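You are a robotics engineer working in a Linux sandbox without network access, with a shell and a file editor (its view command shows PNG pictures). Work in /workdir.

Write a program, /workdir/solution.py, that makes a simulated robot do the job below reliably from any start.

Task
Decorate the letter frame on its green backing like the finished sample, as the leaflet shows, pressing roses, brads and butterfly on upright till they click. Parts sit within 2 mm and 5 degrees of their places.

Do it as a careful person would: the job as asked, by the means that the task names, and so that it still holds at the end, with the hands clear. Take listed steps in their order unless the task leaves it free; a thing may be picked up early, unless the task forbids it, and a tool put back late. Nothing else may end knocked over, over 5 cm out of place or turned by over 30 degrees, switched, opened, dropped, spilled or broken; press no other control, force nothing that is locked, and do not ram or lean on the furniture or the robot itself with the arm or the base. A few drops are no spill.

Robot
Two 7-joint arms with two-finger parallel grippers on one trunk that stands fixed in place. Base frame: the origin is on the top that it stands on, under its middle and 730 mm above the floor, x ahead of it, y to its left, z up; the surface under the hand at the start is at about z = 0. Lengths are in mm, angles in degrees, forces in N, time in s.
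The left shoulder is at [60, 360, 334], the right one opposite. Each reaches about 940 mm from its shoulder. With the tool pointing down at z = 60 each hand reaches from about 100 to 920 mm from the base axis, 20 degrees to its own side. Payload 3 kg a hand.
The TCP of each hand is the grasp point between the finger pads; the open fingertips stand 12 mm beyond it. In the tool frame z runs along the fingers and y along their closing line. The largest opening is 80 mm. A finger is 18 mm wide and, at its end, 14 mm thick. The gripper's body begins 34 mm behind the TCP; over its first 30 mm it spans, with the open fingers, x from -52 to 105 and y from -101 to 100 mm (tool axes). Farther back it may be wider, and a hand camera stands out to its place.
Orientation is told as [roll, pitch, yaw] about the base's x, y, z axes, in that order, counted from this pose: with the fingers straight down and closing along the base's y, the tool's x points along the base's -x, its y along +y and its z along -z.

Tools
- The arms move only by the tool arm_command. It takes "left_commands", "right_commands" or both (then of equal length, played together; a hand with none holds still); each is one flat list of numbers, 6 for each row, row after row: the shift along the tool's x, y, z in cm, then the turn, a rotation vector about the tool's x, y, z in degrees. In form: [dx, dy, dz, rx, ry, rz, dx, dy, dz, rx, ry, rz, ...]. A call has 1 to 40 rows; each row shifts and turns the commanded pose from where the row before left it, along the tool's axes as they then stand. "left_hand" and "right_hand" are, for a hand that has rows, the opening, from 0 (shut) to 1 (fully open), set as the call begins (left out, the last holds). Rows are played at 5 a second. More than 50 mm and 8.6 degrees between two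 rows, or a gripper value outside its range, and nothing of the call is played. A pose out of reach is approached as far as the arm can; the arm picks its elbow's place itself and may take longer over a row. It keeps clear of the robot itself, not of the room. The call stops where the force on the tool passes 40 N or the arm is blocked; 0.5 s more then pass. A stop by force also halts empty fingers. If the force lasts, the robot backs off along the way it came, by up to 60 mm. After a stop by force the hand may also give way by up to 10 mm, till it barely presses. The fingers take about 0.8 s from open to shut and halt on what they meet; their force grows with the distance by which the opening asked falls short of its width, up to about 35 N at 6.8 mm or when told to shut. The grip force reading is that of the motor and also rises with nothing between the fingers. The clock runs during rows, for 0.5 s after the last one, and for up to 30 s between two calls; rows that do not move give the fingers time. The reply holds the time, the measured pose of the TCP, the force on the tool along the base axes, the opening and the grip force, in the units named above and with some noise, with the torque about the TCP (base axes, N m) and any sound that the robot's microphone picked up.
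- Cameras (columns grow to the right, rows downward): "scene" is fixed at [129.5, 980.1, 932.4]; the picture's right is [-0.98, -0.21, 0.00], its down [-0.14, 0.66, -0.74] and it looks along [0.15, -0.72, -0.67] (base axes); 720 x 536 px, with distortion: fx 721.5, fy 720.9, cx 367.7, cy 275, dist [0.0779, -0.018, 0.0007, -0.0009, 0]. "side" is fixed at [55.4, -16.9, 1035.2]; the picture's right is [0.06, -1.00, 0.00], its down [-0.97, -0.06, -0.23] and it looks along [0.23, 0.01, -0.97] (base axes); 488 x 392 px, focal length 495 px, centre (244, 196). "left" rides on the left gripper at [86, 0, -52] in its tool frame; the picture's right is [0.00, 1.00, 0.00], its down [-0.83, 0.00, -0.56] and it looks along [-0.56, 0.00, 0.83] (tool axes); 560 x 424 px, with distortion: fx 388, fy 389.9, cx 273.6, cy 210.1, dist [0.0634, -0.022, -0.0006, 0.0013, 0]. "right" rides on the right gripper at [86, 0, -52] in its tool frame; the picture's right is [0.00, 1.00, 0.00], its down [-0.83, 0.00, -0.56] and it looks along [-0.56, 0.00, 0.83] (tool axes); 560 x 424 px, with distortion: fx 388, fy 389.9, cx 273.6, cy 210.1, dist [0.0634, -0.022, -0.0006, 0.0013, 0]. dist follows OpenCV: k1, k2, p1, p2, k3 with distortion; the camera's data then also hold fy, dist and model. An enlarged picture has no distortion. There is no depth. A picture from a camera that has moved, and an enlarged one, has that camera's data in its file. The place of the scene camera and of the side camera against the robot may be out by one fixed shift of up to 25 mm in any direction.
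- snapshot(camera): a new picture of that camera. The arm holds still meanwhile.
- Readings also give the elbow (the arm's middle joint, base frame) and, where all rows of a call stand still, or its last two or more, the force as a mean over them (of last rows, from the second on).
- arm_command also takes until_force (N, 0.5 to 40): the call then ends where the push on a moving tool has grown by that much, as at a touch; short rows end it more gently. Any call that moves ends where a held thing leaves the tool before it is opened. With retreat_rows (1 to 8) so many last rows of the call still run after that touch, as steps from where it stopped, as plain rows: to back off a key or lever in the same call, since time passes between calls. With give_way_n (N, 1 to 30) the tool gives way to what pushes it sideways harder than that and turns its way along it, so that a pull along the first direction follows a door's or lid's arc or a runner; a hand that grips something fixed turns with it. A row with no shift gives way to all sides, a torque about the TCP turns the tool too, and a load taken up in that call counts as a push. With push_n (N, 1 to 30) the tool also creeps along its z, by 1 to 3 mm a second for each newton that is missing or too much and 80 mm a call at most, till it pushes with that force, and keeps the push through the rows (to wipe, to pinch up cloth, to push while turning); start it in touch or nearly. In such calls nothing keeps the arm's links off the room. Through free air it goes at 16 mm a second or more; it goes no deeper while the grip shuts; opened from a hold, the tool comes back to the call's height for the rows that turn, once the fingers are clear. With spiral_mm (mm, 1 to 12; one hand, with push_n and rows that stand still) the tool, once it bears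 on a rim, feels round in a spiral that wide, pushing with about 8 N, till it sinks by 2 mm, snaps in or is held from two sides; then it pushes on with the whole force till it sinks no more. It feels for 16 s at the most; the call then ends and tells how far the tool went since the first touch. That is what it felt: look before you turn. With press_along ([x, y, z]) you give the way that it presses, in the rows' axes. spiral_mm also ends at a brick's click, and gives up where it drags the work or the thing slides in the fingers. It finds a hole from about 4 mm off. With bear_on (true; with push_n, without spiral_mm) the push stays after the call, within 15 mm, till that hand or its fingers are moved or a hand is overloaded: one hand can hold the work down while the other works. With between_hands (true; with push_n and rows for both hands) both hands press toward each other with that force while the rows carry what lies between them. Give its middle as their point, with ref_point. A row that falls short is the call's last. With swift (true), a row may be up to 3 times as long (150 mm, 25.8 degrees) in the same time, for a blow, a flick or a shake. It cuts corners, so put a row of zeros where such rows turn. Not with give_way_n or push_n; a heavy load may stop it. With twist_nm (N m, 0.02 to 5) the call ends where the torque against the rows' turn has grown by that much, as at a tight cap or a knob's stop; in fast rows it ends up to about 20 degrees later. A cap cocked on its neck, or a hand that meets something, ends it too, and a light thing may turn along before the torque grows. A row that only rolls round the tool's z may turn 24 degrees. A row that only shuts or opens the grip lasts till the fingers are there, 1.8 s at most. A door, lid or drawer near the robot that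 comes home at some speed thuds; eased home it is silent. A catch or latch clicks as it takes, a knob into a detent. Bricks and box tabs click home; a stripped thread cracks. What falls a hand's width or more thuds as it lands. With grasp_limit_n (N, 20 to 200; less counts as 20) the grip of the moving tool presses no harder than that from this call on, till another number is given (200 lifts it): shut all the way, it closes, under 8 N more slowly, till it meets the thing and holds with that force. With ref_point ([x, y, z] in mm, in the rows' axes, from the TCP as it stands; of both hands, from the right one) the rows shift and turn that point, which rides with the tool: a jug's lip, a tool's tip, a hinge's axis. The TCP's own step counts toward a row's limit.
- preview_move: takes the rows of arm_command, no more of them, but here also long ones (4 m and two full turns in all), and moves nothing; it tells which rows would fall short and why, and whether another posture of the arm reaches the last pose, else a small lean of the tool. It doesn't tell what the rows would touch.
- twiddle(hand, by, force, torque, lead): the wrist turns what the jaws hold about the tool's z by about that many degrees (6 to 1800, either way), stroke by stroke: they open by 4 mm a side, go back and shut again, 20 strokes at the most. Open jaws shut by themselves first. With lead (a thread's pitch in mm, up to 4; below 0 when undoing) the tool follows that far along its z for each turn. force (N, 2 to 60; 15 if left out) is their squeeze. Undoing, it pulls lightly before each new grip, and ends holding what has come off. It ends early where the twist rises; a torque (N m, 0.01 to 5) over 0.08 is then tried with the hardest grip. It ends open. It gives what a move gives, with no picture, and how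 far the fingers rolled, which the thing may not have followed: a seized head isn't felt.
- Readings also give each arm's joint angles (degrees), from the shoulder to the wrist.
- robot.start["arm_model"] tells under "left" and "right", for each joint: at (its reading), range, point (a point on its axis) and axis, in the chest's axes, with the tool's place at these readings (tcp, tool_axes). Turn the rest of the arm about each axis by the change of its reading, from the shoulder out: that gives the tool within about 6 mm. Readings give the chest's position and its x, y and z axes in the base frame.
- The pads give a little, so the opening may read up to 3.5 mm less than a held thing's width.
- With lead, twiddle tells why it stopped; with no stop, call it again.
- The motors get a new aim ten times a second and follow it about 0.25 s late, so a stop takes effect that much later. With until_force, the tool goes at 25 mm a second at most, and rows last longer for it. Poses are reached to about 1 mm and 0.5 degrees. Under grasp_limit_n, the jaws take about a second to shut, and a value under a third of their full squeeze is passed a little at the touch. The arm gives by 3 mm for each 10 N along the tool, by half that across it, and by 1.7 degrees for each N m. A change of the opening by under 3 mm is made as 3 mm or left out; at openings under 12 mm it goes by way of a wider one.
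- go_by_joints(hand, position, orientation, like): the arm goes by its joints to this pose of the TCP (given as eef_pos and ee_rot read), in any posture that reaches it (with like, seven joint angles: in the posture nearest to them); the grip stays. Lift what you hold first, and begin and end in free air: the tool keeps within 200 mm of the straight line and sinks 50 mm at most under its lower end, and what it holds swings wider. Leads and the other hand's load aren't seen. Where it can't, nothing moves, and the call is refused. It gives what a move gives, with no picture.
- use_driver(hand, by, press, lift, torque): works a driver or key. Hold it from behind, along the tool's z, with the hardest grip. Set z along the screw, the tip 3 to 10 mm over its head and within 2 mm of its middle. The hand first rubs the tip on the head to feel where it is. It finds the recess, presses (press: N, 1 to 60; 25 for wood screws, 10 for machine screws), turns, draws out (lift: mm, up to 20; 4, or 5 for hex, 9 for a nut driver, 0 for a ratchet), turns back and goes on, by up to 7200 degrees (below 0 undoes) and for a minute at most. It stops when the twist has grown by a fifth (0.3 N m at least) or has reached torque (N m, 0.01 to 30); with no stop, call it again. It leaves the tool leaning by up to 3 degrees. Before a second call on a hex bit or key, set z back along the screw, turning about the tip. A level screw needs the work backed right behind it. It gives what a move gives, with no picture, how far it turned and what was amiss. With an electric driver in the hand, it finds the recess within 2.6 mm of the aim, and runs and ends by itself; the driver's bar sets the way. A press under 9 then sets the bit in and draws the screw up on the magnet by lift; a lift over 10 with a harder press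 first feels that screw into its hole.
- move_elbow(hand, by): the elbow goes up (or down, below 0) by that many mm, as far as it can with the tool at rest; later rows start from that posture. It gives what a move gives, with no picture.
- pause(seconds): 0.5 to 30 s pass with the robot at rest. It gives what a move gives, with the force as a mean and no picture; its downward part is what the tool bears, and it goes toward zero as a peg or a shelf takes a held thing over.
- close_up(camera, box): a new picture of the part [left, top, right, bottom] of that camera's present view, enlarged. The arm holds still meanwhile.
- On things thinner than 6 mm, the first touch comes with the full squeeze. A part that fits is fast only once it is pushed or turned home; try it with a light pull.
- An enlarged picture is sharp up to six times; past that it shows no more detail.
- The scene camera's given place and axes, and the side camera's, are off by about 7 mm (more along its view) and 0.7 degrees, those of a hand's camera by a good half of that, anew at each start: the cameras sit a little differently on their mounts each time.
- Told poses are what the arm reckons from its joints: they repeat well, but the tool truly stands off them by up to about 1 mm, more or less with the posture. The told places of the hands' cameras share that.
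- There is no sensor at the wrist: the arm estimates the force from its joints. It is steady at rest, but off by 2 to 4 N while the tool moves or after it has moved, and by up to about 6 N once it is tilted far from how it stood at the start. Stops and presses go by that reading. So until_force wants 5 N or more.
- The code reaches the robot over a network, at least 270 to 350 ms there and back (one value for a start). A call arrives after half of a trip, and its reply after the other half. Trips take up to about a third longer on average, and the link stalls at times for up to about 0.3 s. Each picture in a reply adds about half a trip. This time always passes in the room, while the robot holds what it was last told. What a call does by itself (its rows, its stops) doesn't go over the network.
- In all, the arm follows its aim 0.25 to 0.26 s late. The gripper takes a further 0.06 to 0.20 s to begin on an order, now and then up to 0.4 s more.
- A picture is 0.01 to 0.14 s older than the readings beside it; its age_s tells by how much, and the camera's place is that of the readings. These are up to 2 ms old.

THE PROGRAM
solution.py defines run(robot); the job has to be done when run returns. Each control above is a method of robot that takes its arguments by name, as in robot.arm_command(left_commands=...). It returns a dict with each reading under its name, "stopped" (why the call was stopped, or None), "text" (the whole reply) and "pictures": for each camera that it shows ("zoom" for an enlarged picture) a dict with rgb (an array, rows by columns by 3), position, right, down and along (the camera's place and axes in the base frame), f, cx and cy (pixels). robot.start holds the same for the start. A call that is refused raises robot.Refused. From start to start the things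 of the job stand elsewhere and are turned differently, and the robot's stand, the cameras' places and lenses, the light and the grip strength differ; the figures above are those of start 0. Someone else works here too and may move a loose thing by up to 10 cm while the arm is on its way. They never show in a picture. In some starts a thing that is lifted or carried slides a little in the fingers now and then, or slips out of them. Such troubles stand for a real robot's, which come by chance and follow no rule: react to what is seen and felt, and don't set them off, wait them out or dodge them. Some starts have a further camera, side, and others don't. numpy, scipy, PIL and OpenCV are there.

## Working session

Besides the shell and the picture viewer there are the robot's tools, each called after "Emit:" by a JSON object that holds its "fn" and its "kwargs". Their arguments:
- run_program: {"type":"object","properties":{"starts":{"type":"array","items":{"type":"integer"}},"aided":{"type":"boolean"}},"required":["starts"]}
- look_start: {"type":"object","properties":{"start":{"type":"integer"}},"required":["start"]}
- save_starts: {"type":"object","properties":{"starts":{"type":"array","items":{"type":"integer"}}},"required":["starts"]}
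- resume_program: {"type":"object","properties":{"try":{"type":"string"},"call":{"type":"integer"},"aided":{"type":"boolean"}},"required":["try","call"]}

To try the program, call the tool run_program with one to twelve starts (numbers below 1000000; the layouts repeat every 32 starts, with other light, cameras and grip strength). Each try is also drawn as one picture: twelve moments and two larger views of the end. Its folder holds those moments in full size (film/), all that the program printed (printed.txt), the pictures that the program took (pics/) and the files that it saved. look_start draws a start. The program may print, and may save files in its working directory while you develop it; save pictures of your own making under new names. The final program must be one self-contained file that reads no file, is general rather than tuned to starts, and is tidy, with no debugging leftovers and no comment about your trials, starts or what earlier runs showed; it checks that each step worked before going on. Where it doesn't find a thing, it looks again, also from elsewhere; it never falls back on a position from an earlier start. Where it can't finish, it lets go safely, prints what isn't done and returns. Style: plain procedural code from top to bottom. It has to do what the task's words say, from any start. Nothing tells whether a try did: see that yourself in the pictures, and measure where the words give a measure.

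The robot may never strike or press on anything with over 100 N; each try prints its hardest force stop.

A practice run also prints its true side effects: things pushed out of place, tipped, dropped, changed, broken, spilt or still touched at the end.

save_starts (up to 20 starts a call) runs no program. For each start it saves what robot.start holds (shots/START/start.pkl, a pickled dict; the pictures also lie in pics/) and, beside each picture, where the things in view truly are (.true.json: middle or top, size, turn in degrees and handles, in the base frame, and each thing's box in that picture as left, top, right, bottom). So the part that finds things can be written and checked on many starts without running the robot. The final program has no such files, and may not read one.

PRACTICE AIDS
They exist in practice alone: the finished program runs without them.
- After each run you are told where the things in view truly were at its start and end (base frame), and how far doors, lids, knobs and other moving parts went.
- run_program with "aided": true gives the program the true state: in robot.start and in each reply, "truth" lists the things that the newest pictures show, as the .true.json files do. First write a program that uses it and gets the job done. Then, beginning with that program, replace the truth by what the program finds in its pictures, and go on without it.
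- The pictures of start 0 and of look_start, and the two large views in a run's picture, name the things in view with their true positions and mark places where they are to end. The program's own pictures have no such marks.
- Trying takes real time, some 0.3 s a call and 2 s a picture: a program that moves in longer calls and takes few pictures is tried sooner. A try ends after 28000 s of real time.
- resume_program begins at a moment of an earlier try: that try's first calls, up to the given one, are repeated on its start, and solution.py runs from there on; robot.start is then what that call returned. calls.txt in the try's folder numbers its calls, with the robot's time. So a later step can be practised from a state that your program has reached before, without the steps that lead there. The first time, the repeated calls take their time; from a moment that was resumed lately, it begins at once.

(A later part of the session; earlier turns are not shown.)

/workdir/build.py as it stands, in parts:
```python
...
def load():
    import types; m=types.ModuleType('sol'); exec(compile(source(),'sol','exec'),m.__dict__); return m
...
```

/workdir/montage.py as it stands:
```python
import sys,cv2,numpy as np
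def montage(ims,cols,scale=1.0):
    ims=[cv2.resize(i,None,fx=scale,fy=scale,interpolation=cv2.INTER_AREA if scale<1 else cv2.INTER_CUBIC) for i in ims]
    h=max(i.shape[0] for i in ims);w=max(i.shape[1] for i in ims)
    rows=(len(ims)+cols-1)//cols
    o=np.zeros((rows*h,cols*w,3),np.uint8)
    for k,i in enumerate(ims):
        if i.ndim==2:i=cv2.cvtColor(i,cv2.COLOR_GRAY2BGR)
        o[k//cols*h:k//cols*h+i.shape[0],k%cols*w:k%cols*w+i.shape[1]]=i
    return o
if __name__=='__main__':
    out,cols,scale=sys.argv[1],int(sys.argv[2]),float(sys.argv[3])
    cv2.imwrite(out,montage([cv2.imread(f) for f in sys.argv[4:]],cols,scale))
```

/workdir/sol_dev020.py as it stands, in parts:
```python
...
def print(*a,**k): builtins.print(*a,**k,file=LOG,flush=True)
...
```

```bash
cd /workdir; cat src/70_handling.py src/80_seating.py src/90_run.py
```

```text
# ---------------------------------------------------------------- picking up and laying down

TOUCH = 8.0
FIRM_HOLD = [3, 3, 6, 1.5, 1.5, 1.5]
SOFT_HOLD = [3, 3, 6, 1.5, 1.5, 10]
LOOSE_HOLD = [0.7, 0.7, 0.7, 0.05, 0.05, 0.01]


def look_at(job, hand, part):
    """An enlarged picture of a part, in which the others count as hidden unless they lie lower on the work."""
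    others = [other for other in job.loose if other is not part] + [
        other for other in seated_parts(job)[1:] if other is not part and other.p[2] > part.p[2] - 4]
    return without(photograph(job, hand, middle_of(part), 2.4 * SHAPES[part.kind].radius + 30), others, 1.0)


def recognise(job, part, view):
    """Finds a part anew near its known place, in a picture from above."""
    point = grounded(job, middle_of(part))
    seen = spot_frame(view) if part.kind == "frame" else identify(view, [part.kind], point, 8)
    unmoved = guess_near(view, part.kind, part.p, part.R)
    if unmoved.share > 0.5 and unmoved.merit > (seen.merit if seen else 13):
        seen = unmoved
    if part.kind != "frame" and (not seen or seen.share < 0.6 or seen.off > 0.18):
        seen = max([guess for guess in (seen, identify(view, SMALL_KINDS, point, 8)) if guess], key=merit_of, default=None)
    if not seen or seen.kind != part.kind:
        lose(job, part, part.p)
        if seen:
            note_part(job, seen)
        raise Setback(f"the {part.kind} is not where it was seen")
    part.p, part.R = seen.p, seen.R


def settle(job, views, part):
    """Takes a part to lie flat where it nearly does so, unless it may be bridging the mat's edge."""
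    shape = SHAPES[part.kind]
    points = shape.cloud @ part.R.T + part.p
    levels = np.r_[level_at(job, points, 2), level_at(job, points, -2)]
    even = np.ptp(levels) == 0
    if levels.max() < 10 and tilt_of(part.R) < (13 if KINDS[part.kind].waist else 6 * even):
        R = levelled(part.R)
        p = resting(shape, R, np.r_[middle_of(part)[:2], levels[0]]) if even else middle_of(part) - R @ shape.middle
        part.p, part.R, _ = refine(views, shape, p, R, [0, 0, 1.2 if even else 0.1, 50, 50, 0], FINE_STEPS)


def rise(job, hand):
    """Takes a hand that is low down back up to where it can swing freely."""
    p, R = pose(job, hand)
    legs = []
    if p[2] < 62:
        p = p + 25 * (UP if job.held else way_out(R))
        legs.append((p, R, 60))
    if p[2] < 125:
        p = p + way_out(R) * (145 - p[2]) / way_out(R)[2] - 15 * R[:, 0]
        slide(job, hand, legs + [(p, R, 150)], 1)
        if pose(job, hand)[0][2] < 90:
            reach_by_joints(job, hand, p, R, joints_now(job, hand))


def approach(job, part, seat):
    """Brings a hand over a part, measures how it lies, and gives the plan for gripping it."""
    plan = best_plan(job, part, seat)
    for _ in range(4):
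        hand, job.trying = plan.hand, plan
        go_to(job, hand, station(plan.p, plan.R), plan.R, plan.posture)
        views = [look_at(job, hand, part)]
        recognise(job, part, views[0])
        plan = best_plan(job, part, seat, plan)
        if alike(job.trying, plan.hand, plan, 25):
            move(job, hand, plan.p + HOVER * way_out(plan.R), plan.R, opening=plan.width + 9)
            views.append(look_at(job, hand, part))
            measure(views, part)
            if min(appraise(view, part.kind, part.p, part.R).share for view in views) < 0.3:
                lose(job, part, part.p)
                raise Setback(f"the {part.kind} does not show as it should")
            settle(job, views, part)
            plan, job.trying = best_plan(job, part, seat, plan), plan
            if alike(job.trying, plan.hand, plan, 25):
                return plan
            rise(job, hand)
    raise Setback(f"there is no settled way to grip the {part.kind}")


def follow_hand(job):
    """Keeps the pose of the held part up to date."""
    p, R = pose(job, job.hand)
    job.held.p, job.held.R = p + R @ job.held.hold[0], R @ job.held.hold[1]


def load_balls(part):
    """Balls, in the tool's axes, that cover a held part."""
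    shape = SHAPES[part.kind]
    cells = np.unique(np.rint(np.r_[shape.cloud, shape.top[:, :3]][:, :2] / 24), axis=0) * 24
    centres = np.c_[cells, np.full(len(cells), shape.middle[2])] @ part.hold[1].T + part.hold[0]
    return np.c_[np.full(len(cells), 7), centres, np.full(len(cells), 16)]


def firm_hold(part):
    return SOFT_HOLD if KINDS[part.kind].soft else FIRM_HOLD


def sense_hold(job, firmness, share_before=0.0):
    """Looks at the part in the fingers and learns how it sits there; gives how far it has shifted and tipped.

    If it has moved or shows worse than before, it is looked for as having slid down or swung between the pads.
    """
    part, shape = job.held, SHAPES[job.held.kind]
    follow_hand(job)
    view = photograph(job, job.hand, middle_of(part), 2.2 * shape.radius + 20)
    tcp, axes = view.tool

    def fit(firmness, drop=0, pitch=0):
        swung = twist(pitch * axes[:, 1])
        p, R, share = refine([view], shape, tcp + swung @ (part.p - tcp) - drop * UP, swung @ part.R, firmness)
        return SimpleNamespace(p=p, R=R, share=share, shift=norm(p + R @ shape.middle - middle_of(part)))

    best = fit(firmness)
    if best.share < max(share_before - 0.12, 0.4) or share_before and best.shift > 1:
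        best = max([best] + [fit(LOOSE_HOLD, drop, pitch) for drop in (0, 3, 6) for pitch in (0, -14, 14)], key=lambda fit: fit.share)
    tipped = tilt_of(part.R.T @ best.R)
    if best.share > 0.3:
        part.p, part.R = best.p, best.R
    part.hold, part.share = held_as(part, tcp, axes), best.share
    return best.shift, tipped


def pick_up(job, part, plan):
    """Grips a part as planned, learns how it sits in the fingers, and lifts it."""
    hand, spec, job.trying = plan.hand, KINDS[part.kind], plan
    legs = [(plan.p + HOVER * way_out(plan.R), plan.R, 25), (plan.p + 6 * way_out(plan.R), plan.R, 25), (plan.p, plan.R, 15)]
    touched = slide(job, hand, legs, opening=plan.width + 9, until_force=TOUCH)
    if norm(pose(job, hand)[0] - plan.p) > 3:
        raise Setback(f"the fingers did not get down to the {part.kind}")
    if touched:
        slide(job, hand, [(pose(job, hand)[0] + 0.8 * UP, plan.R, 25)])
    play(job, hand, [STILL] * 7, plan.width - spec.squeeze, grasp_limit_n=spec.force)
    part.grip = opening_now(job, hand)
    part.width = plan.width if spec.soft else part.grip + 1.3
    if part.width < 7.5 or job.now[hand + "_finger_force"] < 1 or plan.square and abs(part.width - plan.width) > 4.5:
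        raise Setback(f"the fingers did not close on the {part.kind} as they should")
    p, R = pose(job, hand)
    part.p = part.p + R[:, 1] * ((p - plan.p) @ R[:, 1])
    job.held, part.hold = part, held_as(part, p, R)
    sense_hold(job, firm_hold(part) if plan.square else LOOSE_HOLD)
    job.load[hand], job.trying = load_balls(part), None
    rise(job, hand)


def release(job):
    """Opens the fingers a little and draws them away from the part."""
    hand, part = job.hand, job.held
    follow_hand(job)
    job.held, job.load[hand] = None, NO_LOAD
    play(job, hand, [STILL] * 3, max(part.width + 5, opening_now(job, hand) + 5))
    draw_back(job, hand)


def draw_back(job, hand):
    """Draws the fingers straight out from a part, up to about the height of hovering."""
    p, R = pose(job, hand)
    slide(job, hand, [(p + 24 * way_out(R), R, 40), (p + (HOVER + 5) * way_out(R), R, 130)], 1)
    job.aim[hand] = pose(job, hand)


def lay_down(job):
    """Lays the held part on a free spot of the mat, as upright as the grip allows."""
    hand, part = job.hand, job.held
    play(job, hand, [STILL])
    sense_hold(job, LOOSE_HOLD, part.share)
    p, R, posture = free_spot(job, hand, part, part.hold, part.width)
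    go_to(job, hand, station(p, R), R, posture)
    move(job, hand, p + HOVER * UP, R)
    slide(job, hand, [(p + 10 * UP, R, 25), (p, R, 12)], until_force=TOUCH)
    release(job)
    rise(job, hand)
# ---------------------------------------------------------------- setting parts on their pegs

PRESS_FORCE = 30.0
FEELING = np.r_[[(0, 0)], circle(1.4, count=6)[[0, 3, 1, 4, 2, 5]], circle(2.6, count=6) @ turn(2, 30)[:2, :2]]


def look_past_load(job):
    follow_hand(job)
    return without(photograph(job, job.hand), [job.held], 3.0)


def misplacement(job, seat, part):
    """How far a part is from its seat: sideways, in height at its worst point, and in turn."""
    p, R = seat_pose(job, seat)
    cloud = SHAPES[part.kind].cloud
    heights = (cloud @ part.R.T + part.p - p)[:, 2] - cloud[:, 2]
    return norm((middle_of(part) - p)[:2]), abs(heights).max(), abs(wrap(heading(R.T @ part.R[:, 0]), KINDS[part.kind].period))


def in_place(job, seat, part):
    aside, height, turned = misplacement(job, seat, part)
    return aside < 2.2 and height < 3.2 and turned < 3.8


def lower_onto_pegs(job, seat, p, R):
    """Lowers the held part onto its pegs; while it stands on top of them, lifts it and tries a little to the side."""
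    hand, clicks = job.hand, KINDS[seat.kind].press
    depth = -0.3 if seat.kind == "letter" else 0.8
    for offset in FEELING:
        goal = p + np.r_[offset, 0]
        legs = [(goal + (seat.rise + 3.5) * UP, R, 25), (goal - depth * UP, R, 10)]
        if offset.any():
            slide(job, hand, [(job.aim[hand][0] + 3 * UP, R, 15), legs.pop(0)])
        touched = slide(job, hand, legs, until_force=TOUCH)
        if not touched or pose(job, hand)[0][2] - p[2] < (3.2 if clicks else 2.6):
            return
    raise Setback(f"the {seat.kind} does not find its pegs")


def press_home(job, hand):
    """Presses straight down, a little harder each time, till there is a click; then eases off without pulling."""
    lowest = pose(job, hand)[0][2] - 13
    while not job.clicked:
        (p, R), missing = job.aim[hand], PRESS_FORCE - job.now[hand + "_wrist_force"][2]
        if missing < 1 or p[2] < lowest or slide(job, hand, [(p - np.clip(0.3 * missing, 1, 3) * UP, R, 8)], 2):
            break
    p, R = job.aim[hand]
    slide(job, hand, [(p + max(pose(job, hand)[0][2] - 1.3 - p[2], 0) * UP, R, 20)], 1)


def inspect(job, seat, part):
    """Measures a part that was just let go, from close by and from above, first of all as sitting on its seat."""
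    views = [look_at(job, job.hand, part)]
    rise(job, job.hand)
    views.append(look_at(job, job.hand, part))
    p, R, _ = refine(views, SHAPES[part.kind], seat_pose(job, seat)[0], levelled(part.R), [0.3, 0.3, 0.5, 0.3, 0.3, 0.02], FINE_STEPS)
    seated = np.mean([appraise(view, part.kind, p, R).share for view in views])
    part.share = measure(views, part)
    if seated > part.share - 0.05:
        part.p, part.R, part.share = p, R, seated


def mount(job, seat, turns):
    """Carries the held part to its seat, sets it on its pegs and looks how it sits."""
    hand, part = job.hand, job.held

    def goal():
        p, R = seat_pose(job, seat)
        return tool_for(part.hold, p, R @ turns)

    p, R = goal()
    posture = reach_cost(job, hand, p, R, part.width, joints_now(job, hand))[1]
    if posture is None:
        raise Setback(f"the seat of the {part.kind} is out of reach with this grip")
    go_to(job, hand, station(p, R), R, posture)
    views = [look_past_load(job)]
    locate_work(job, views, 3)
    p, R = goal()
    move(job, hand, p + HOVER * UP, R)
    views.append(look_past_load(job))
    if not locate_work(job, views, 1.5) and part.kind != "frame":
        job.work_in_doubt = True
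        raise Setback("the frame does not show where it should be")
    share = part.share
    shift, tipped = sense_hold(job, firm_hold(part), share)
    if shift > 3.5 or tipped > 7 or part.share < max(share - 0.25, 0.3):
        raise Setback(f"the {part.kind} has slid in the fingers")
    lower_onto_pegs(job, seat, *goal())
    if KINDS[part.kind].press == "held":
        press_home(job, hand)
    release(job)
    inspect(job, seat, part)


def press_from_above(job, seat, part):
    """Presses a part that sits on its peg with the shut fingertips, and looks how it then sits."""
    hand, R = job.hand, tool_axes(heading(-pose(job, job.hand)[1][:, 0]))
    p = np.r_[middle_of(part)[:2], seat_pose(job, seat)[0][2] + SHAPES[part.kind].cloud[:, 2].max() + FINGERTIP]
    move(job, hand, p + 25 * UP, R, opening=0)
    slide(job, hand, [(p + 6 * UP, R, 25), (p - 3 * UP, R, 8)], until_force=TOUCH)
    press_home(job, hand)
    draw_back(job, hand)
    play(job, hand, [STILL] * 3, 50)
    inspect(job, seat, part)
# ---------------------------------------------------------------- the job

def new_job(robot):
    """All that the program knows and learns."""
    pictures = robot.start["pictures"]
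    job = SimpleNamespace(
        robot=robot, now=robot.start, random=np.random.default_rng(0), hand="left", held=None, trying=None,
        fixed_cameras=[pictures[name]["position"] for name in ("scene", "side") if name in pictures],
        backing=SimpleNamespace(kind="backing", p=np.array([350.0, 110, 14]), R=turn(2, -90)),
        seats=[SimpleNamespace(kind=kind, base=base, place=np.array(place, float), rise=rise, part=None, detours=0, flaw=None)
               for kind, base, place, rise in DESIGN],
        loose=[], failures=[], calibrated=[], lost_at=None, clicked=False, work_in_doubt=False,
        load={hand: NO_LOAD for hand in HANDS}, fix={hand: np.zeros(6) for hand in HANDS},
        cast={hand: np.zeros(2) for hand in HANDS}, bias={hand: np.zeros(3) for hand in HANDS})
    job.aim = {hand: pose(job, hand) for hand in HANDS}
    return job


def attempt(step, *arguments, tries=2):
    """Runs a step until it comes off, a few times at most; tells whether it did."""
    for _ in range(tries):
        try:
            step(*arguments)
            return True
        except Setback as trouble:
            print(f"Setback: {trouble}")
    return False


def free_hand(job):
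    """Gets the working hand clear, and lays down what it still holds."""
    if not job.held and opening_now(job, job.hand) < 70:
        play(job, job.hand, [STILL] * 3, opening_now(job, job.hand) + 8)
    rise(job, job.hand)
    if job.held:
        lay_down(job)


def set_down_here(job):
    """Lowers the held part straight down till it touches, and lets go."""
    p, R = pose(job, job.hand)
    slide(job, job.hand, [(p - min(p[2] - 12, 190) * UP, R, 25)], until_force=TOUCH)
    release(job)
    rise(job, job.hand)


def recover(job):
    """After a setback: remembers the grip that failed, frees the hand, and finds the work again if need be."""
    if job.trying:
        job.failures.append(job.trying)
        job.trying = None
    if not attempt(free_hand, job, tries=3) and job.held:
        attempt(set_down_here, job, tries=1)
    if job.work_in_doubt:
        job.work_in_doubt = not attempt(find_work, job)


def advance(job, seat, part):
    """Takes a loose part to its seat, or to a free spot where it will lie better; tells whether it now sits."""
    clicks = KINDS[seat.kind].press
    plan = approach(job, part, seat)
    if not in_place(job, seat, part) and not (job.clicked and misplacement(job, seat, part)[0] < 4):
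        pick_up(job, part, plan)
        if plan.turns is None:
            seat.detours += 1
            lay_down(job)
            return False
        mount(job, seat, plan.turns)
    if clicks and not job.clicked and in_place(job, seat, part):
        press_from_above(job, seat, part)
    if not (clicks and job.clicked or part.share > 0.3 and in_place(job, seat, part)):
        raise Setback(f"the {part.kind} does not sit on its pegs")
    if clicks and not job.clicked:
        seat.flaw = "gave no click"
    elif misplacement(job, seat, part)[2] > 5:
        seat.flaw = "seems to sit turned"
    return True


def fill(job, seat):
    """Gets a part onto one seat, looking for it and trying anew as needed."""
    job.clicked = False
    for _ in range(12):
        part = loose_part(job, seat.kind)
        if not part:
            return
        try:
            if advance(job, seat, part):
                forget(job, part)
                part.p, part.R = seat_pose(job, seat)[0], levelled(part.R)
                seat.part, job.trying = part, None
                rise(job, job.hand)
                return
        except Setback as trouble:
            print(f"Setback: {trouble}")
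            recover(job)


def can_take_part(job, seat):
    """Whether all that lies under a seat is there."""
    collars = [other for other in job.seats if other.kind == "collar" and norm(other.place + 8 * UP - seat.place) < 1]
    return seat is job.seats[0] or all(other.part for other in job.seats[:1] + collars)


def check_unfastened(job):
    """Looks whether the swirls and the letter, which only rest on their pegs, are still in place."""
    hand = stand_to_see(job, job.calibrated, job.backing.p, NEARER)[0]
    locate_work(job, [photograph(job, hand)], 3)
    for seat in job.seats[1:4]:
        if seat.part:
            seen = guess_near(look_at(job, hand, seat.part), seat.kind, *seat_pose(job, seat))
            aside, _, turned = misplacement(job, seat, seen)
            if seen.share < 0.3 or aside > 3.5 or turned > 8:
                lose(job, seat.part, seen.p)
                seat.part = None


def run(robot):
    job = new_job(robot)
    if attempt(find_backing, job):
        for hand in HANDS:
            if attempt(calibrate_hand, job, hand):
                sweep(job, hand)
    if job.calibrated:
        for seat in job.seats:
            if can_take_part(job, seat):
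                fill(job, seat)
        if job.seats[0].part and attempt(check_unfastened, job):
            for seat in job.seats[1:4]:
                if not seat.part:
                    fill(job, seat)
    for hand in HANDS:
        attempt(park, job, hand)
    flaws = [f"the {seat.kind} at {seat.place[:2].tolist()} {seat.flaw if seat.part else 'is missing'}"
             for seat in job.seats if seat.flaw or not seat.part]
    print("Not done: " + "; ".join(flaws) if flaws else "All parts are in place.")
```

```bash
cd /workdir; cat dev_head.py build.py lg.sh vw.py
```

```text
import pickle,time,os,builtins,traceback
LOG=open('log.txt','a'); VF=open('views.pkl','ab'); TILES=[]; DEV=SimpleNamespace(n=0,job=None,t0=time.time())
np.set_printoptions(suppress=True,linewidth=200,precision=2)
def print(*a,**k): builtins.print(*a,**k,file=LOG,flush=True)
def r1(a,n=1): return str(np.round(np.asarray(a,float),n).tolist()).replace(' ','')
class Spy:
    def __init__(s,r): s.r=r; s.start=r.start; s.n=0; s.Refused=r.Refused
    def __getattr__(s,k):
        def f(**a):
            s.n+=1
            try: r=getattr(s.r,k)(**a)
            except s.Refused as e: print('REFUSED',k,e,{q:v for q,v in a.items() if 'commands' not in q}); raise
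            if k in('snapshot','close_up','preview_move'): return r
            h=a.get('hand') or ('left' if 'left_commands' in a else 'right')
            extra=[l for l in r['text'].split('\n') if not l.startswith(('t:','left_','right_','chest','left joints allow','right joints allow'))]
            opts={k:round(v,2) if isinstance(v,float) else v for k,v in a.items() if k not in('hand','position','orientation','like') and 'commands' not in k}
            print(f"  [{s.n}] t{r.get('t')} {k[:3]} {h[0]} {r.get(h+'_eef_pos')} {r.get(h+'_ee_rot')} F{r.get(h+'_wrist_force')} o{r.get(h+'_opening')}/{r.get(h+'_finger_force')}".replace(', ',','),r1(r.get(h+'_joint angles'),0).replace('.0','') if k[0]=='g' else '',opts or '',*extra,'STOP' if r['stopped'] else '')
            return r
        return f
def hook(name,after=None,before=None):
    f=globals()[name]
    def g(*a,**k):
        b=before(*a,**k) if before else None
        r=f(*a,**k)
        if after: after(r,b,*a,**k)
        return r
    globals()[name]=g
def tile(v,kind,p,R,text,size=200):
    px,n,d=expected_edges(v,SHAPES[kind],p,R); c=(px.min(0)+px.max(0))/2; k=size/(np.ptp(px,axis=0).max()*1.3+6)
    if kind in('frame','backing'): c,k=np.array([280,210]),size/560
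    im=cv2.warpAffine(np.ascontiguousarray(v.rgb[...,::-1]),np.array([[k,0,size/2-c[0]*k],[0,k,size/2-c[1]*k]]),(size,size),flags=cv2.INTER_CUBIC)
    im=np.uint8(np.clip(255*(im/max(np.percentile(im,98),1))**.85,0,255))
    for q,r in zip((px-c)*k+size/2,d): cv2.circle(im,tuple(np.round(np.clip(q,-999,999)*8).astype(int).tolist()),4,(255,255,0) if r else (255,0,0),-1,cv2.LINE_AA,3)
    cv2.putText(im,f'{v.n} {text}',(2,12),0,.42,(0,0,0),3); cv2.putText(im,f'{v.n} {text}',(2,12),0,.42,(255,255,255))
    os.makedirs('tiles',exist_ok=True); cv2.imwrite(f'tiles/{v.n:03d}_{text.split()[0]}.png',im)
def desc(p): return f'{p.kind} {r1(p.p)} yaw {heading(p.R[:,0]):.1f} tilt {tilt_of(p.R):.1f}'
def a_job(job,b,robot): job.robot=Spy(robot); DEV.job=job
def a_photo(v,b,job,hand,*a):
    DEV.n+=1; v.n=DEV.n; DEV.view=v
    pickle.dump(dict({k:x for k,x in vars(v).items() if k not in('tones','slopes','hidden','directions','rgb')},png=cv2.imencode('.png',v.rgb)[1],hand=hand,fix=job.fix[hand],call=job.robot.n,
        parts=[(q.kind,q.p,q.R) for q in job.loose],seated=[(q.kind,q.p,q.R) for q in seated_parts(job)],backing=(job.backing.p,job.backing.R)),VF); VF.flush()
def a_ident(r,b,v,kinds,point,reach):
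    print('ident',v.n,len(kinds),r1(point,0),r and f'{desc(r)} m{r.merit:.0f} s{r.share:.2f} o{r.off:.2f}')
    if r: tile(v,r.kind,r.p,r.R,'id '+r.kind)
def a_measure(r,b,views,part):
    print('measure',[v.n for v in views],desc(part),f's{r:.2f} moved',r1(part.p-b[0],2),r1(twist_of(part.R@b[1].T)))
    for v in views: tile(v,part.kind,part.p,part.R,'ms '+part.kind)
def a_settle(r,b,job,views,part):
    if part.p is not b[0]: print('settle',desc(part))
def a_hold(r,b,job,*a):
    h=job.held.hold; m=SHAPES[job.held.kind].middle
    print('hold',DEV.view.n,job.held.kind,'shift',r1(h[0]+h[1]@m-b[0]-b[1]@m,2),'turn',r1(twist_of(h[1]@b[1].T)),f's{job.held.share:.2f}','at',r1(h[0]),'axis',r1(h[1][:,2],3)); tile(DEV.view,job.held.kind,job.held.p,job.held.R,'hold')
def a_board(r,b,job,q,views,*a):
    print('base',[v.n for v in views],q.kind,r1(r[0],2),round(heading(r[1][:,0]),2),'moved',r1(r[0]-q.p,2),f's{r[2]:.2f}'); tile(views[-1],q.kind,r[0],r[1],'base')
def a_plan(p,b,job,part,seat,*a): print('plan',part.kind,p.hand,r1(p.p),'yaw',round(heading(-p.R[:,0])),'lean',round(np.degrees(np.arctan2(p.R[2,0],-p.R[2,2]))),'w',round(p.width,1),'cost',round(p.cost,1),'direct' if p.turns is not None else 'STAGE')
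def a_fill(r,b,job,seat):
    e=''
    if seat.part:
        p,R=seat_pose(job,seat); q=seat.part; e=f"{r1((q.p-p)@R,2)} yaw {wrap(heading(R.T@q.R[:,0]),KINDS[q.kind].period):.1f} tilt {tilt_of(q.R):.1f} {r1(misplacement(job,seat,q))} s{q.share:.2f} {seat.flaw or ''}"
    print('SEAT',seat.kind,r1(seat.place,0),'t',job.now['t'],'real',round(time.time()-DEV.t0),'cpu',round(time.process_time()),'call',job.robot.n,'OK' if seat.part else 'MISSING',e)
hook('new_job',a_job); hook('photograph',a_photo); hook('identify',a_ident)
hook('measure',a_measure,lambda v,p:(p.p,p.R)); hook('settle',a_settle,lambda j,v,p:(p.p,p.R)); hook('sense_hold',a_hold,lambda job,*a:job.held.hold)
hook('fit_board',a_board); hook('best_plan',a_plan); hook('fill',a_fill)
hook('lower_onto_pegs',None,lambda job,seat,p,R:print('goal',r1(p-job.bias[job.hand])))
hook('inspect',lambda r,b,job,seat,part:print('inspect',desc(part),f's{part.share:.2f}',r1(misplacement(job,seat,part)),'clicked' if job.clicked else ''))
hook('calibrate_hand',lambda r,b,job,h:print('CAL',h,job.fix[h],job.bias[h],job.cast[h],job.backing.p))
hook('sweep',lambda r,b,job,h:print('LOOSE',len(job.loose),[(p.kind,r1(p.p,0),round(tilt_of(p.R)),round(p.merit)) for p in job.loose]))
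_run=run
def run(robot):
    try: _run(robot)
    except BaseException: print(traceback.format_exc()); builtins.print(traceback.format_exc()[-600:])
def a_recover(job):
    DEV.setbacks=getattr(DEV,'setbacks',0)+1
    if DEV.setbacks>DEV.most or job.now['t']>DEV.longest: raise KeyboardInterrupt('too many setbacks')
DEV.most=10; DEV.longest=1500
hook('recover',None,a_recover)
import glob,sys
def source(skip=()):
    return '\n\n'.join(open(f).read().rstrip()+'\n' for f in sorted(glob.glob('/workdir/src/*.py')) if not any(k in f for k in skip))
def load():
    import types; m=types.ModuleType('sol'); exec(compile(source(),'sol','exec'),m.__dict__); return m
if __name__=='__main__':
    s=source()
    for f in sys.argv[1:]: s+='\n\n'+open(f).read()
    open('/workdir/solution.py','w').write(s)
#!/bin/bash
# lg.sh run 'from-pattern' nlines [skip]
awk -v pat="$2" '$0~pat{f=1} f' /workdir/runs/*$1/log.txt | grep -v '^ident.*None' | sed 's/hardest press[^:]*: [0-9]* N//;s/stops so far: [0-9]*\(, the hardest at [0-9]* N\)\?//;s/; the commanded pose is now the measured one//;s/\.0\([],]\)/\1/g;s/(the readings are from after the stop)//;s/  */ /g' | tail -n +$((${4:-0}+1)) | head -$3 | cut -c1-${W:-230}
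import build,pickle,cv2,glob,numpy as np,sys
from montage import montage
S=build.load(); globals().update({k:v for k,v in S.__dict__.items() if not k.startswith('__')})
np.set_printoptions(suppress=True,linewidth=170,precision=2)
_C={}
def rundir(r): return sorted(glob.glob(f'/workdir/runs/*{r}'))[-1]
def raws(r):
    if r not in _C:
        f=open(rundir(r)+'/views.pkl','rb'); L={}
        while True:
            try: d=pickle.load(f); L[d['n']]=d
            except EOFError: break
        _C[r]=L
    return _C[r]
def V(r,n):
    d=raws(r)[n]; A=CAMERA_AXES@d['tool'][1].T
    v=view_of(dict(rgb=cv2.imdecode(d['png'],1),f=d['f'],cx=d['centre'][0],cy=d['centre'][1],right=A[0],down=A[1],along=A[2]),d['fix'],d['cast'],d['tool'][0],d['opening']); v.n=n; v.hand=d['hand']; return v
def pic(v,parts=(),text=None):
    im=np.ascontiguousarray(v.rgb[...,::-1]).copy()
    for g in parts:
        px,n,d=expected_edges(v,SHAPES[g.kind],g.p,g.R)
        for q,r in zip(px,d): cv2.circle(im,tuple(np.round(np.clip(q,-999,999)*8).astype(int).tolist()),7,(255,255,0) if r else (255,0,0),-1,cv2.LINE_AA,3)
    cv2.putText(im,str(v.n if text is None else text),(4,20),0,.7,(255,255,255),2); return im
def desc(p): return f'{p.kind} {p.p.round(1)} yaw {heading(p.R[:,0]):.1f} tilt {tilt_of(p.R):.1f}'+(f' m{p.merit:.0f} s{p.share:.2f} o{p.off:.2f}' if hasattr(p,'share') else '')
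def P(kind,p,yaw=0,R=None): return SimpleNamespace(kind=kind,p=np.array(p,float),R=turn(2,yaw) if R is None else R)
if __name__=='__main__':
    r=sys.argv[1]; ns=[int(a) for a in sys.argv[2:]]
    cv2.imwrite('v/a.png',montage([pic(V(r,n)) for n in ns],min(3,len(ns)),1 if len(ns)<3 else .75))
```

```bash
cd /workdir; ls runs | tail -20; W=250 ./lg.sh 020_start96 'SEAT frame' 70
```

```text
017_start70
017_start74
017_start96
019_start70
019_start96
020_start101
020_start70
020_start71
020_start74
020_start77
020_start81
020_start82
020_start96
021_start82
022_start82
023_start82
024_start82
025_start77
026_start8
027_start77
SEAT frame [0,0,0] t 160.1 real 243 cpu 48 call 98 OK [0,0,0] yaw -0.3 tilt 1.0 [0,1.3,0.3] s0.87 
plan curled swirl right [199,-359.2,19.7] yaw -13 lean 52 w 58.0 cost 29.6 STAGE
 [99] t164.4 go_ r [257.6,-391,124.3] [8.8,51,-12.4] F[-0.8,2.3,-2.3] o49.6/0.1 [76,28,-84,156,29,82,-26] 
 [100] t165.5 arm r [257.8,-391.1,124.2] [8.7,51,-12.5] F[-0.8,2.2,-2.5] o49.6/0.1 
ident 52 1 [195,-359,6] curled swirl [197.4,-358.5,5.7] yaw 145.4 tilt 9.9 m110 s0.86 o0.09
plan curled swirl right [199.7,-359.9,24.6] yaw -6 lean 58 w 58.3 cost 24.0 STAGE
 [102] t168.2 arm r [217.6,-373.8,63.1] [16.8,57.1,-6] F[1.4,1.9,-1.4] o67.5/0.1 {'right_hand': 0.84} 
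measure [52, 53] curled swirl [195.5,-357.6,2.2] yaw 145.3 tilt 14.4 s0.74 moved [-1.89,0.92,-3.5] [3,5.7,-0]
plan curled swirl right [197.5,-359.3,22.8] yaw -8 lean 56 w 58.3 cost 24.7 STAGE
 [104] t172.8 arm r [197.6,-360,22.5] [16.8,54.8,-7.5] F[-0.2,1.6,-2] o67.5/0.0 {'until_force': 8, 'right_hand': 0.84} 
 [105] t174.7 arm r [198.3,-363.2,22.4] [16.3,54.6,-7.8] F[0.6,2.8,-1.7] o19.6/0.0 {'grasp_limit_n': 25, 'right_hand': 0.0} stopped in row 1 (right hand): the held thing left the tool STOP
Setback: the fingers did not close on the curled swirl as they should
 [106] t176.4 arm r [197.4,-361,22.1] [16.3,54.4,-7.9] F[0.8,1.8,-2.2] o27.4/0.1 {'right_hand': 0.35} 
 [107] t178.6 arm r [258.6,-403,131.9] [16.3,54.3,-7.9] F[-0.1,2.1,-2.8] o27.4/0.0 
plan curled swirl right [197.5,-359.3,22.8] yaw -8 lean 56 w 58.3 cost 38.7 STAGE
 [108] t181.8 go_ r [233.6,-391.3,109.3] [22.6,61.1,-3.3] F[-2.1,1.5,-1.8] o27.4/0.0 [26,15,-42,154,16,80,-18] 
 [109] t183.8 go_ r [255.7,-401.6,123.9] [16.9,54.4,-7.6] F[-0.1,2.1,-1.5] o27.4/0.0 [-9,5,-10,155,8,77,-9] 
 [110] t184.9 arm r [255.7,-401.4,123.8] [16.9,54.4,-7.5] F[-0.3,2,-1.3] o27.4/0.1 
ident 54 1 [196,-359,6] curled swirl [170.3,-341.1,6.3] yaw -143.1 tilt 10.3 m35 s0.49 o0.05
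ident 54 11 [196,-359,6] curled swirl [170.3,-341.1,6.3] yaw -143.1 tilt 10.3 m35 s0.49 o0.05
Setback: there is no way to grip the curled swirl
 [112] t189.9 arm r [255.7,-401.4,123.8] [16.9,54.4,-7.5] F[-0.3,2,-1.2] o35.3/0.0 {'right_hand': 0.44} 
 [113] t191.1 arm r [273.8,-410,132.5] [16.9,54.4,-7.6] F[0.1,1.2,-3.6] o35.3/0.1 
 [114] t193.8 go_ r [211.9,-337.9,338] [0.1,33.8,5] F[0.7,1.1,-3] o35.3/0.0 [0,-52,5,159,3,106,-2] 
 [115] t194.8 arm r [212.2,-337.9,337.9] [0.2,33.9,5] F[0.6,1.1,-3.1] o35.3/0.0 
ident 56 11 [176,-353,6] curled swirl [165.2,-338.1,6.3] yaw -128.3 tilt 7.1 m104 s0.83 o0.04
plan curled swirl right [182.3,-349.2,26.2] yaw -22 lean 47 w 30.3 cost 122.7 STAGE
 [118] t200.5 go_ r [241.5,-236.1,211.1] [78,53.8,51.4] F[-3,-0.5,-1.8] o35.3/0.0 [45,8,-42,150,34,106,-27] 
 [119] t203.0 go_ r [237.8,-376.8,133.7] [1.8,47.1,-21.9] F[0.2,1.3,-3.5] o35.3/0.1 [90,58,-90,160,48,98,-38] 
 [120] t204.0 arm r [238,-376.7,133.8] [1.8,47,-22] F[0.2,0.7,-2.8] o35.3/0.1 
ident 57 1 [165,-338,0] curled swirl [165.1,-337.8,0.4] yaw -130.9 tilt 7.9 m99 s0.81 o0.04
Setback: there is no way to grip the curled swirl
 [122] t207.2 arm r [237.9,-376.7,133.8] [1.8,47,-22] F[0.2,0.6,-2.7] o43.4/0.1 {'right_hand': 0.54} 
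 [123] t209.2 go_ r [225.1,-343.7,123.3] [28.3,59.9,2.5] F[-0.6,1.2,-2.4] o43.4/0.1 [68,26,-73,157,33,90,-30] 
 [124] t211.3 go_ r [184,-261.6,226.5] [59.6,49.9,63] F[0.3,3.1,-1.1] o43.4/0.1 [50,-12,-36,158,14,100,-21] 
 [125] t213.6 go_ r [197.3,-310.7,338.5] [0,34,41.9] F[0.1,4.6,-0.8] o43.4/0.1 [33,-54,-2,160,-8,108,-10] 
 [126] t214.6 arm r [197.5,-310.7,338.4] [0.1,34.1,42] F[0.1,4.6,-0.7] o43.4/0.1 
ident 59 11 [168,-323,0] curled swirl [164.7,-338.8,0.5] yaw -130.0 tilt 6.0 m98 s0.80 o0.04
plan curled swirl right [182.2,-349.9,22] yaw -26 lean 48 w 30.3 cost 101.1 STAGE
 [129] t220.3 go_ r [215.6,-216.3,183.7] [75.1,63.1,55.9] F[-0.6,1.9,-3.3] o43.4/0.1 [58,15,-46,150,36,105,-24] 
 [130] t222.7 go_ r [239.7,-375.7,129.6] [-0.9,48.1,-25.6] F[1.3,-0.2,-1.8] o43.4/0.0 [89,63,-88,158,50,102,-38] 
 [131] t223.8 arm r [239.6,-375.6,129.5] [-1,48.2,-25.6] F[1.1,-0.4,-2.4] o43.4/0.1 
ident 60 1 [164,-338,0] curled swirl [165,-337.6,1] yaw -129.7 tilt 7.9 m97 s0.80 o0.04
Setback: there is no way to grip the curled swirl
 [133] t227.0 arm r [239.6,-375.6,129.5] [-1,48.2,-25.6] F[1.1,0,-2.4] o51.2/0.1 {'right_hand': 0.64} 
 [134] t229.8 go_ r [210.6,-224.4,207.8] [60.2,56.7,61.4] F[-0.8,2.1,-1.8] o51.2/0.1 [64,2,-45,150,22,101,-20] 
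 [135] t232.4 go_ r [199.1,-314.2,337.9] [0,33.9,34.9] F[2.5,3.3,-1.6] o51.2/0.0 [35,-54,-8,160,-8,108,-2] 
 [136] t233.5 arm r [199.3,-314,338.2] [0.1,34,35] F[2.3,3.9,-2.3] o51.2/0.1 
ident 62 11 [169,-323,0] curled swirl [164.7,-337.9,0.6] yaw -129.7 tilt 4.5 m98 s0.80 o0.04
plan curled swirl right [182.4,-349.8,21.8] yaw -23 lean 50 w 30.3 cost 106.6 STAGE
 [139] t238.5 go_ r [180.4,-251.7,255.2] [63.9,51.3,67.5] F[-1.6,2.1,-2.3] o51.2/0.1 [50,-14,-35,156,15,106,-18] 
 [140] t240.6 go_ r [222,-270.6,156.1] [60.9,61.9,34.9] F[0.6,0.1,-1.5] o51.2/0.1 [67,22,-64,153,37,101,-32] 
 [141] t242.6 go_ r [239.4,-380,127.3] [2.1,49.8,-23.2] F[-0.8,2.1,-0.4] o51.2/0.0 [85,57,-87,158,48,98,-38] 
 [142] t243.6 arm r [239.4,-379.8,127.3] [2.2,49.9,-23.1] F[-0.9,2.3,-0.4] o51.2/0.1 
ident 63 1 [164,-338,0] curled swirl [165.3,-337.7,0.4] yaw -131.4 tilt 8.4 m99 s0.81 o0.04
Setback: there is no way to grip the curled swirl
 [144] t246.8 arm r [239.4,-379.8,127.3] [1.8,49.7,-23.4] F[-0.4,3.7,-1] o59.4/0.1 {'right_hand': 0.74} 
 [145] t249.1 go_ r [218.6,-296.9,188.8] [71.9,70.2,29.8] F[1,1.4,-3.8] o59.4/0.0 [51,14,-63,156,33,105,-20] 
 [146] t252.2 go_ r [202.1,-358.5,338.3] [-0.1,34,-28.9] F[0.6,0.1,-2.4] o59.4/0.2 [1,-58,-12,162,4,106,26] 
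 [147] t253.2 arm r [202.2,-358.3,338.3] [0,34.1,-28.8] F[0.4,0.2,-2.4] o59.4/0.0 
ident 65 11 [169,-322,0] curled swirl [165.1,-338.1,0.6] yaw -129.6 tilt 3.7 m96 s0.79 o0.04
plan curled swirl right [179.5,-344.9,22.2] yaw -11 lean 51 w 34.1 cost 97.0 STAGE
 [150] t258.1 go_ r [230.8,-302.2,256.7] [28.1,57.1,7.3] F[0.2,0.6,-0.9] o59.4/0.1 [32,-25,-37,158,12,98,9] 
 [151] t260.9 go_ r [244.1,-353.8,128] [-2.2,50.4,-11.4] F[-0.9,1.5,-0.2] o59.4/0.1 [96,39,-88,158,35,85,-26] 
 [152] t262.0 arm r [243.9,-353.9,127.9] [-2.3,50.5,-11.5] F[-0.8,1.7,-0.3] o59.4/0.1 
ident 66 1 [165,-338,0] curled swirl [164.7,-337.9,0.9] yaw -130.1 tilt 7.9 m100 s0.82 o0.04
Setback: there is no way to grip the curled swirl
 [154] t265.1 arm r [243.9,-353.9,127.9] [-2.3,50.5,-11.5] F[-0.9,1.7,-0.1] o67.2/0.0 {'right_hand': 0.84} 
 [155] t267.1 go_ r [199.1,-260.2,155.1] [44.6,60.5,38.9] F[-1.4,0.9,-1.1] o67.2/0.1 [75,7,-62,157,24,90,-20] 
 [156] t269.8 go_ r [202.9,-322.2,338.7] [0,34,22.9] F[1.9,2.9,-2.7] o67.2/0.0 [29,-53,-9,159,-6,108,3] 
```

```bash
cd /workdir; python3 vw.py 020_start96 52 53 54 56 57 59; python3 - <<'E'
import json
d=json.load(open('shots/0/pics/000_scene.true.json'))
for t in (d if isinstance(d,list) else d.get('things',d)): print(t)
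E
```

```text
{'name': 'crackled frame', 'centre': [427.0, 317.0, 17.0], 'size': [164.0, 204.0, 21.0], 'yaw': -83.0, 'tilt': 0, 'foot_top_z': [6.0, 27.0], 'box': [201, 347, 349, 444]}
{'name': 'dotted letter', 'centre': [441.0, -170.0, 13.0], 'size': [68.0, 98.0, 14.0], 'yaw': -102.0, 'tilt': 0, 'foot_top_z': [6.0, 20.0], 'box': [320, 195, 372, 222]}
{'name': 'curled swirl', 'centre': [195.0, -358.0, 8.0], 'size': [34.0, 56.0, 10.0], 'yaw': 145.0, 'tilt': 11, 'foot_top_z': [-3.0, 19.0], 'box': [464, 165, 483, 177]}
{'name': 'long swirl', 'centre': [442.0, -316.0, 11.0], 'size': [35.0, 69.0, 10.0], 'yaw': 174.0, 'tilt': 0, 'foot_top_z': [6.0, 16.0], 'box': [347, 158, 369, 177]}
{'name': 'leaf collar', 'centre': [339.0, -172.0, 10.0], 'size': [49.0, 51.0, 8.0], 'yaw': 120.0, 'tilt': 0, 'foot_top_z': [6.0, 14.0], 'box': [381, 204, 404, 221]}
{'name': 'leaf collar', 'centre': [365.0, -266.0, 10.0], 'size': [49.0, 51.0, 8.0], 'yaw': -165.0, 'tilt': 0, 'foot_top_z': [6.0, 14.0], 'box': [377, 178, 399, 192]}
{'name': 'cream frame rose', 'centre': [343.0, -358.0, 16.0], 'size': [36.0, 36.0, 21.0], 'yaw': 39.0, 'tilt': 0, 'foot_top_z': [6.0, 27.0], 'box': [396, 155, 416, 167]}
{'name': 'pink frame rose', 'centre': [275.0, -325.0, 16.0], 'size': [32.0, 32.0, 19.0], 'yaw': -90.0, 'tilt': 0, 'foot_top_z': [6.0, 25.0], 'box': [425, 167, 442, 178]}
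{'name': 'teal frame rose', 'centre': [213.0, -116.0, 15.0], 'size': [24.0, 24.0, 17.0], 'yaw': 84.0, 'tilt': 0, 'foot_top_z': [6.0, 23.0], 'box': [443, 231, 456, 242]}
{'name': 'teal frame rose', 'centre': [268.0, -154.0, 15.0], 'size': [24.0, 24.0, 17.0], 'yaw': -15.0, 'tilt': 0, 'foot_top_z': [6.0, 23.0], 'box': [418, 216, 432, 227]}
{'name': 'teal frame rose', 'centre': [157.0, -256.0, 9.0], 'size': [24.0, 24.0, 17.0], 'yaw': 135.0, 'tilt': 0, 'foot_top_z': [0.0, 17.0], 'box': [478, 195, 492, 207]}
{'name': 'bronze butterfly', 'centre': [333.0, 165.0, 13.0], 'size': [55.0, 34.0, 14.0], 'yaw': 80.0, 'tilt': 0, 'foot_top_z': [6.0, 21.0], 'box': [345, 320, 372, 345]}
{'name': 'brass letter brad', 'centre': [292.0, 273.0, 12.0], 'size': [18.0, 18.0, 11.0], 'yaw': 157.0, 'tilt': 0, 'foot_top_z': [6.0, 17.0], 'box': [362, 378, 373, 391]}
{'name': 'steel letter brad', 'centre': [258.0, 118.0, 12.0], 'size': [18.0, 18.0, 11.0], 'yaw': 174.0, 'tilt': 0, 'foot_top_z': [6.0, 17.0], 'box': [400, 313, 411, 325]}
{'name': 'steel letter brad', 'centre': [160.0, 29.0, 6.0], 'size': [18.0, 18.0, 11.0], 'yaw': -63.0, 'tilt': 0, 'foot_top_z': [0.0, 11.0], 'box': [462, 290, 473, 300]}
{'name': 'pearl brad', 'centre': [231.0, 176.0, 14.0], 'size': [14.0, 14.0, 15.0], 'yaw': -19.0, 'tilt': 0, 'foot_top_z': [6.0, 21.0], 'box': [412, 340, 420, 351]}
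```

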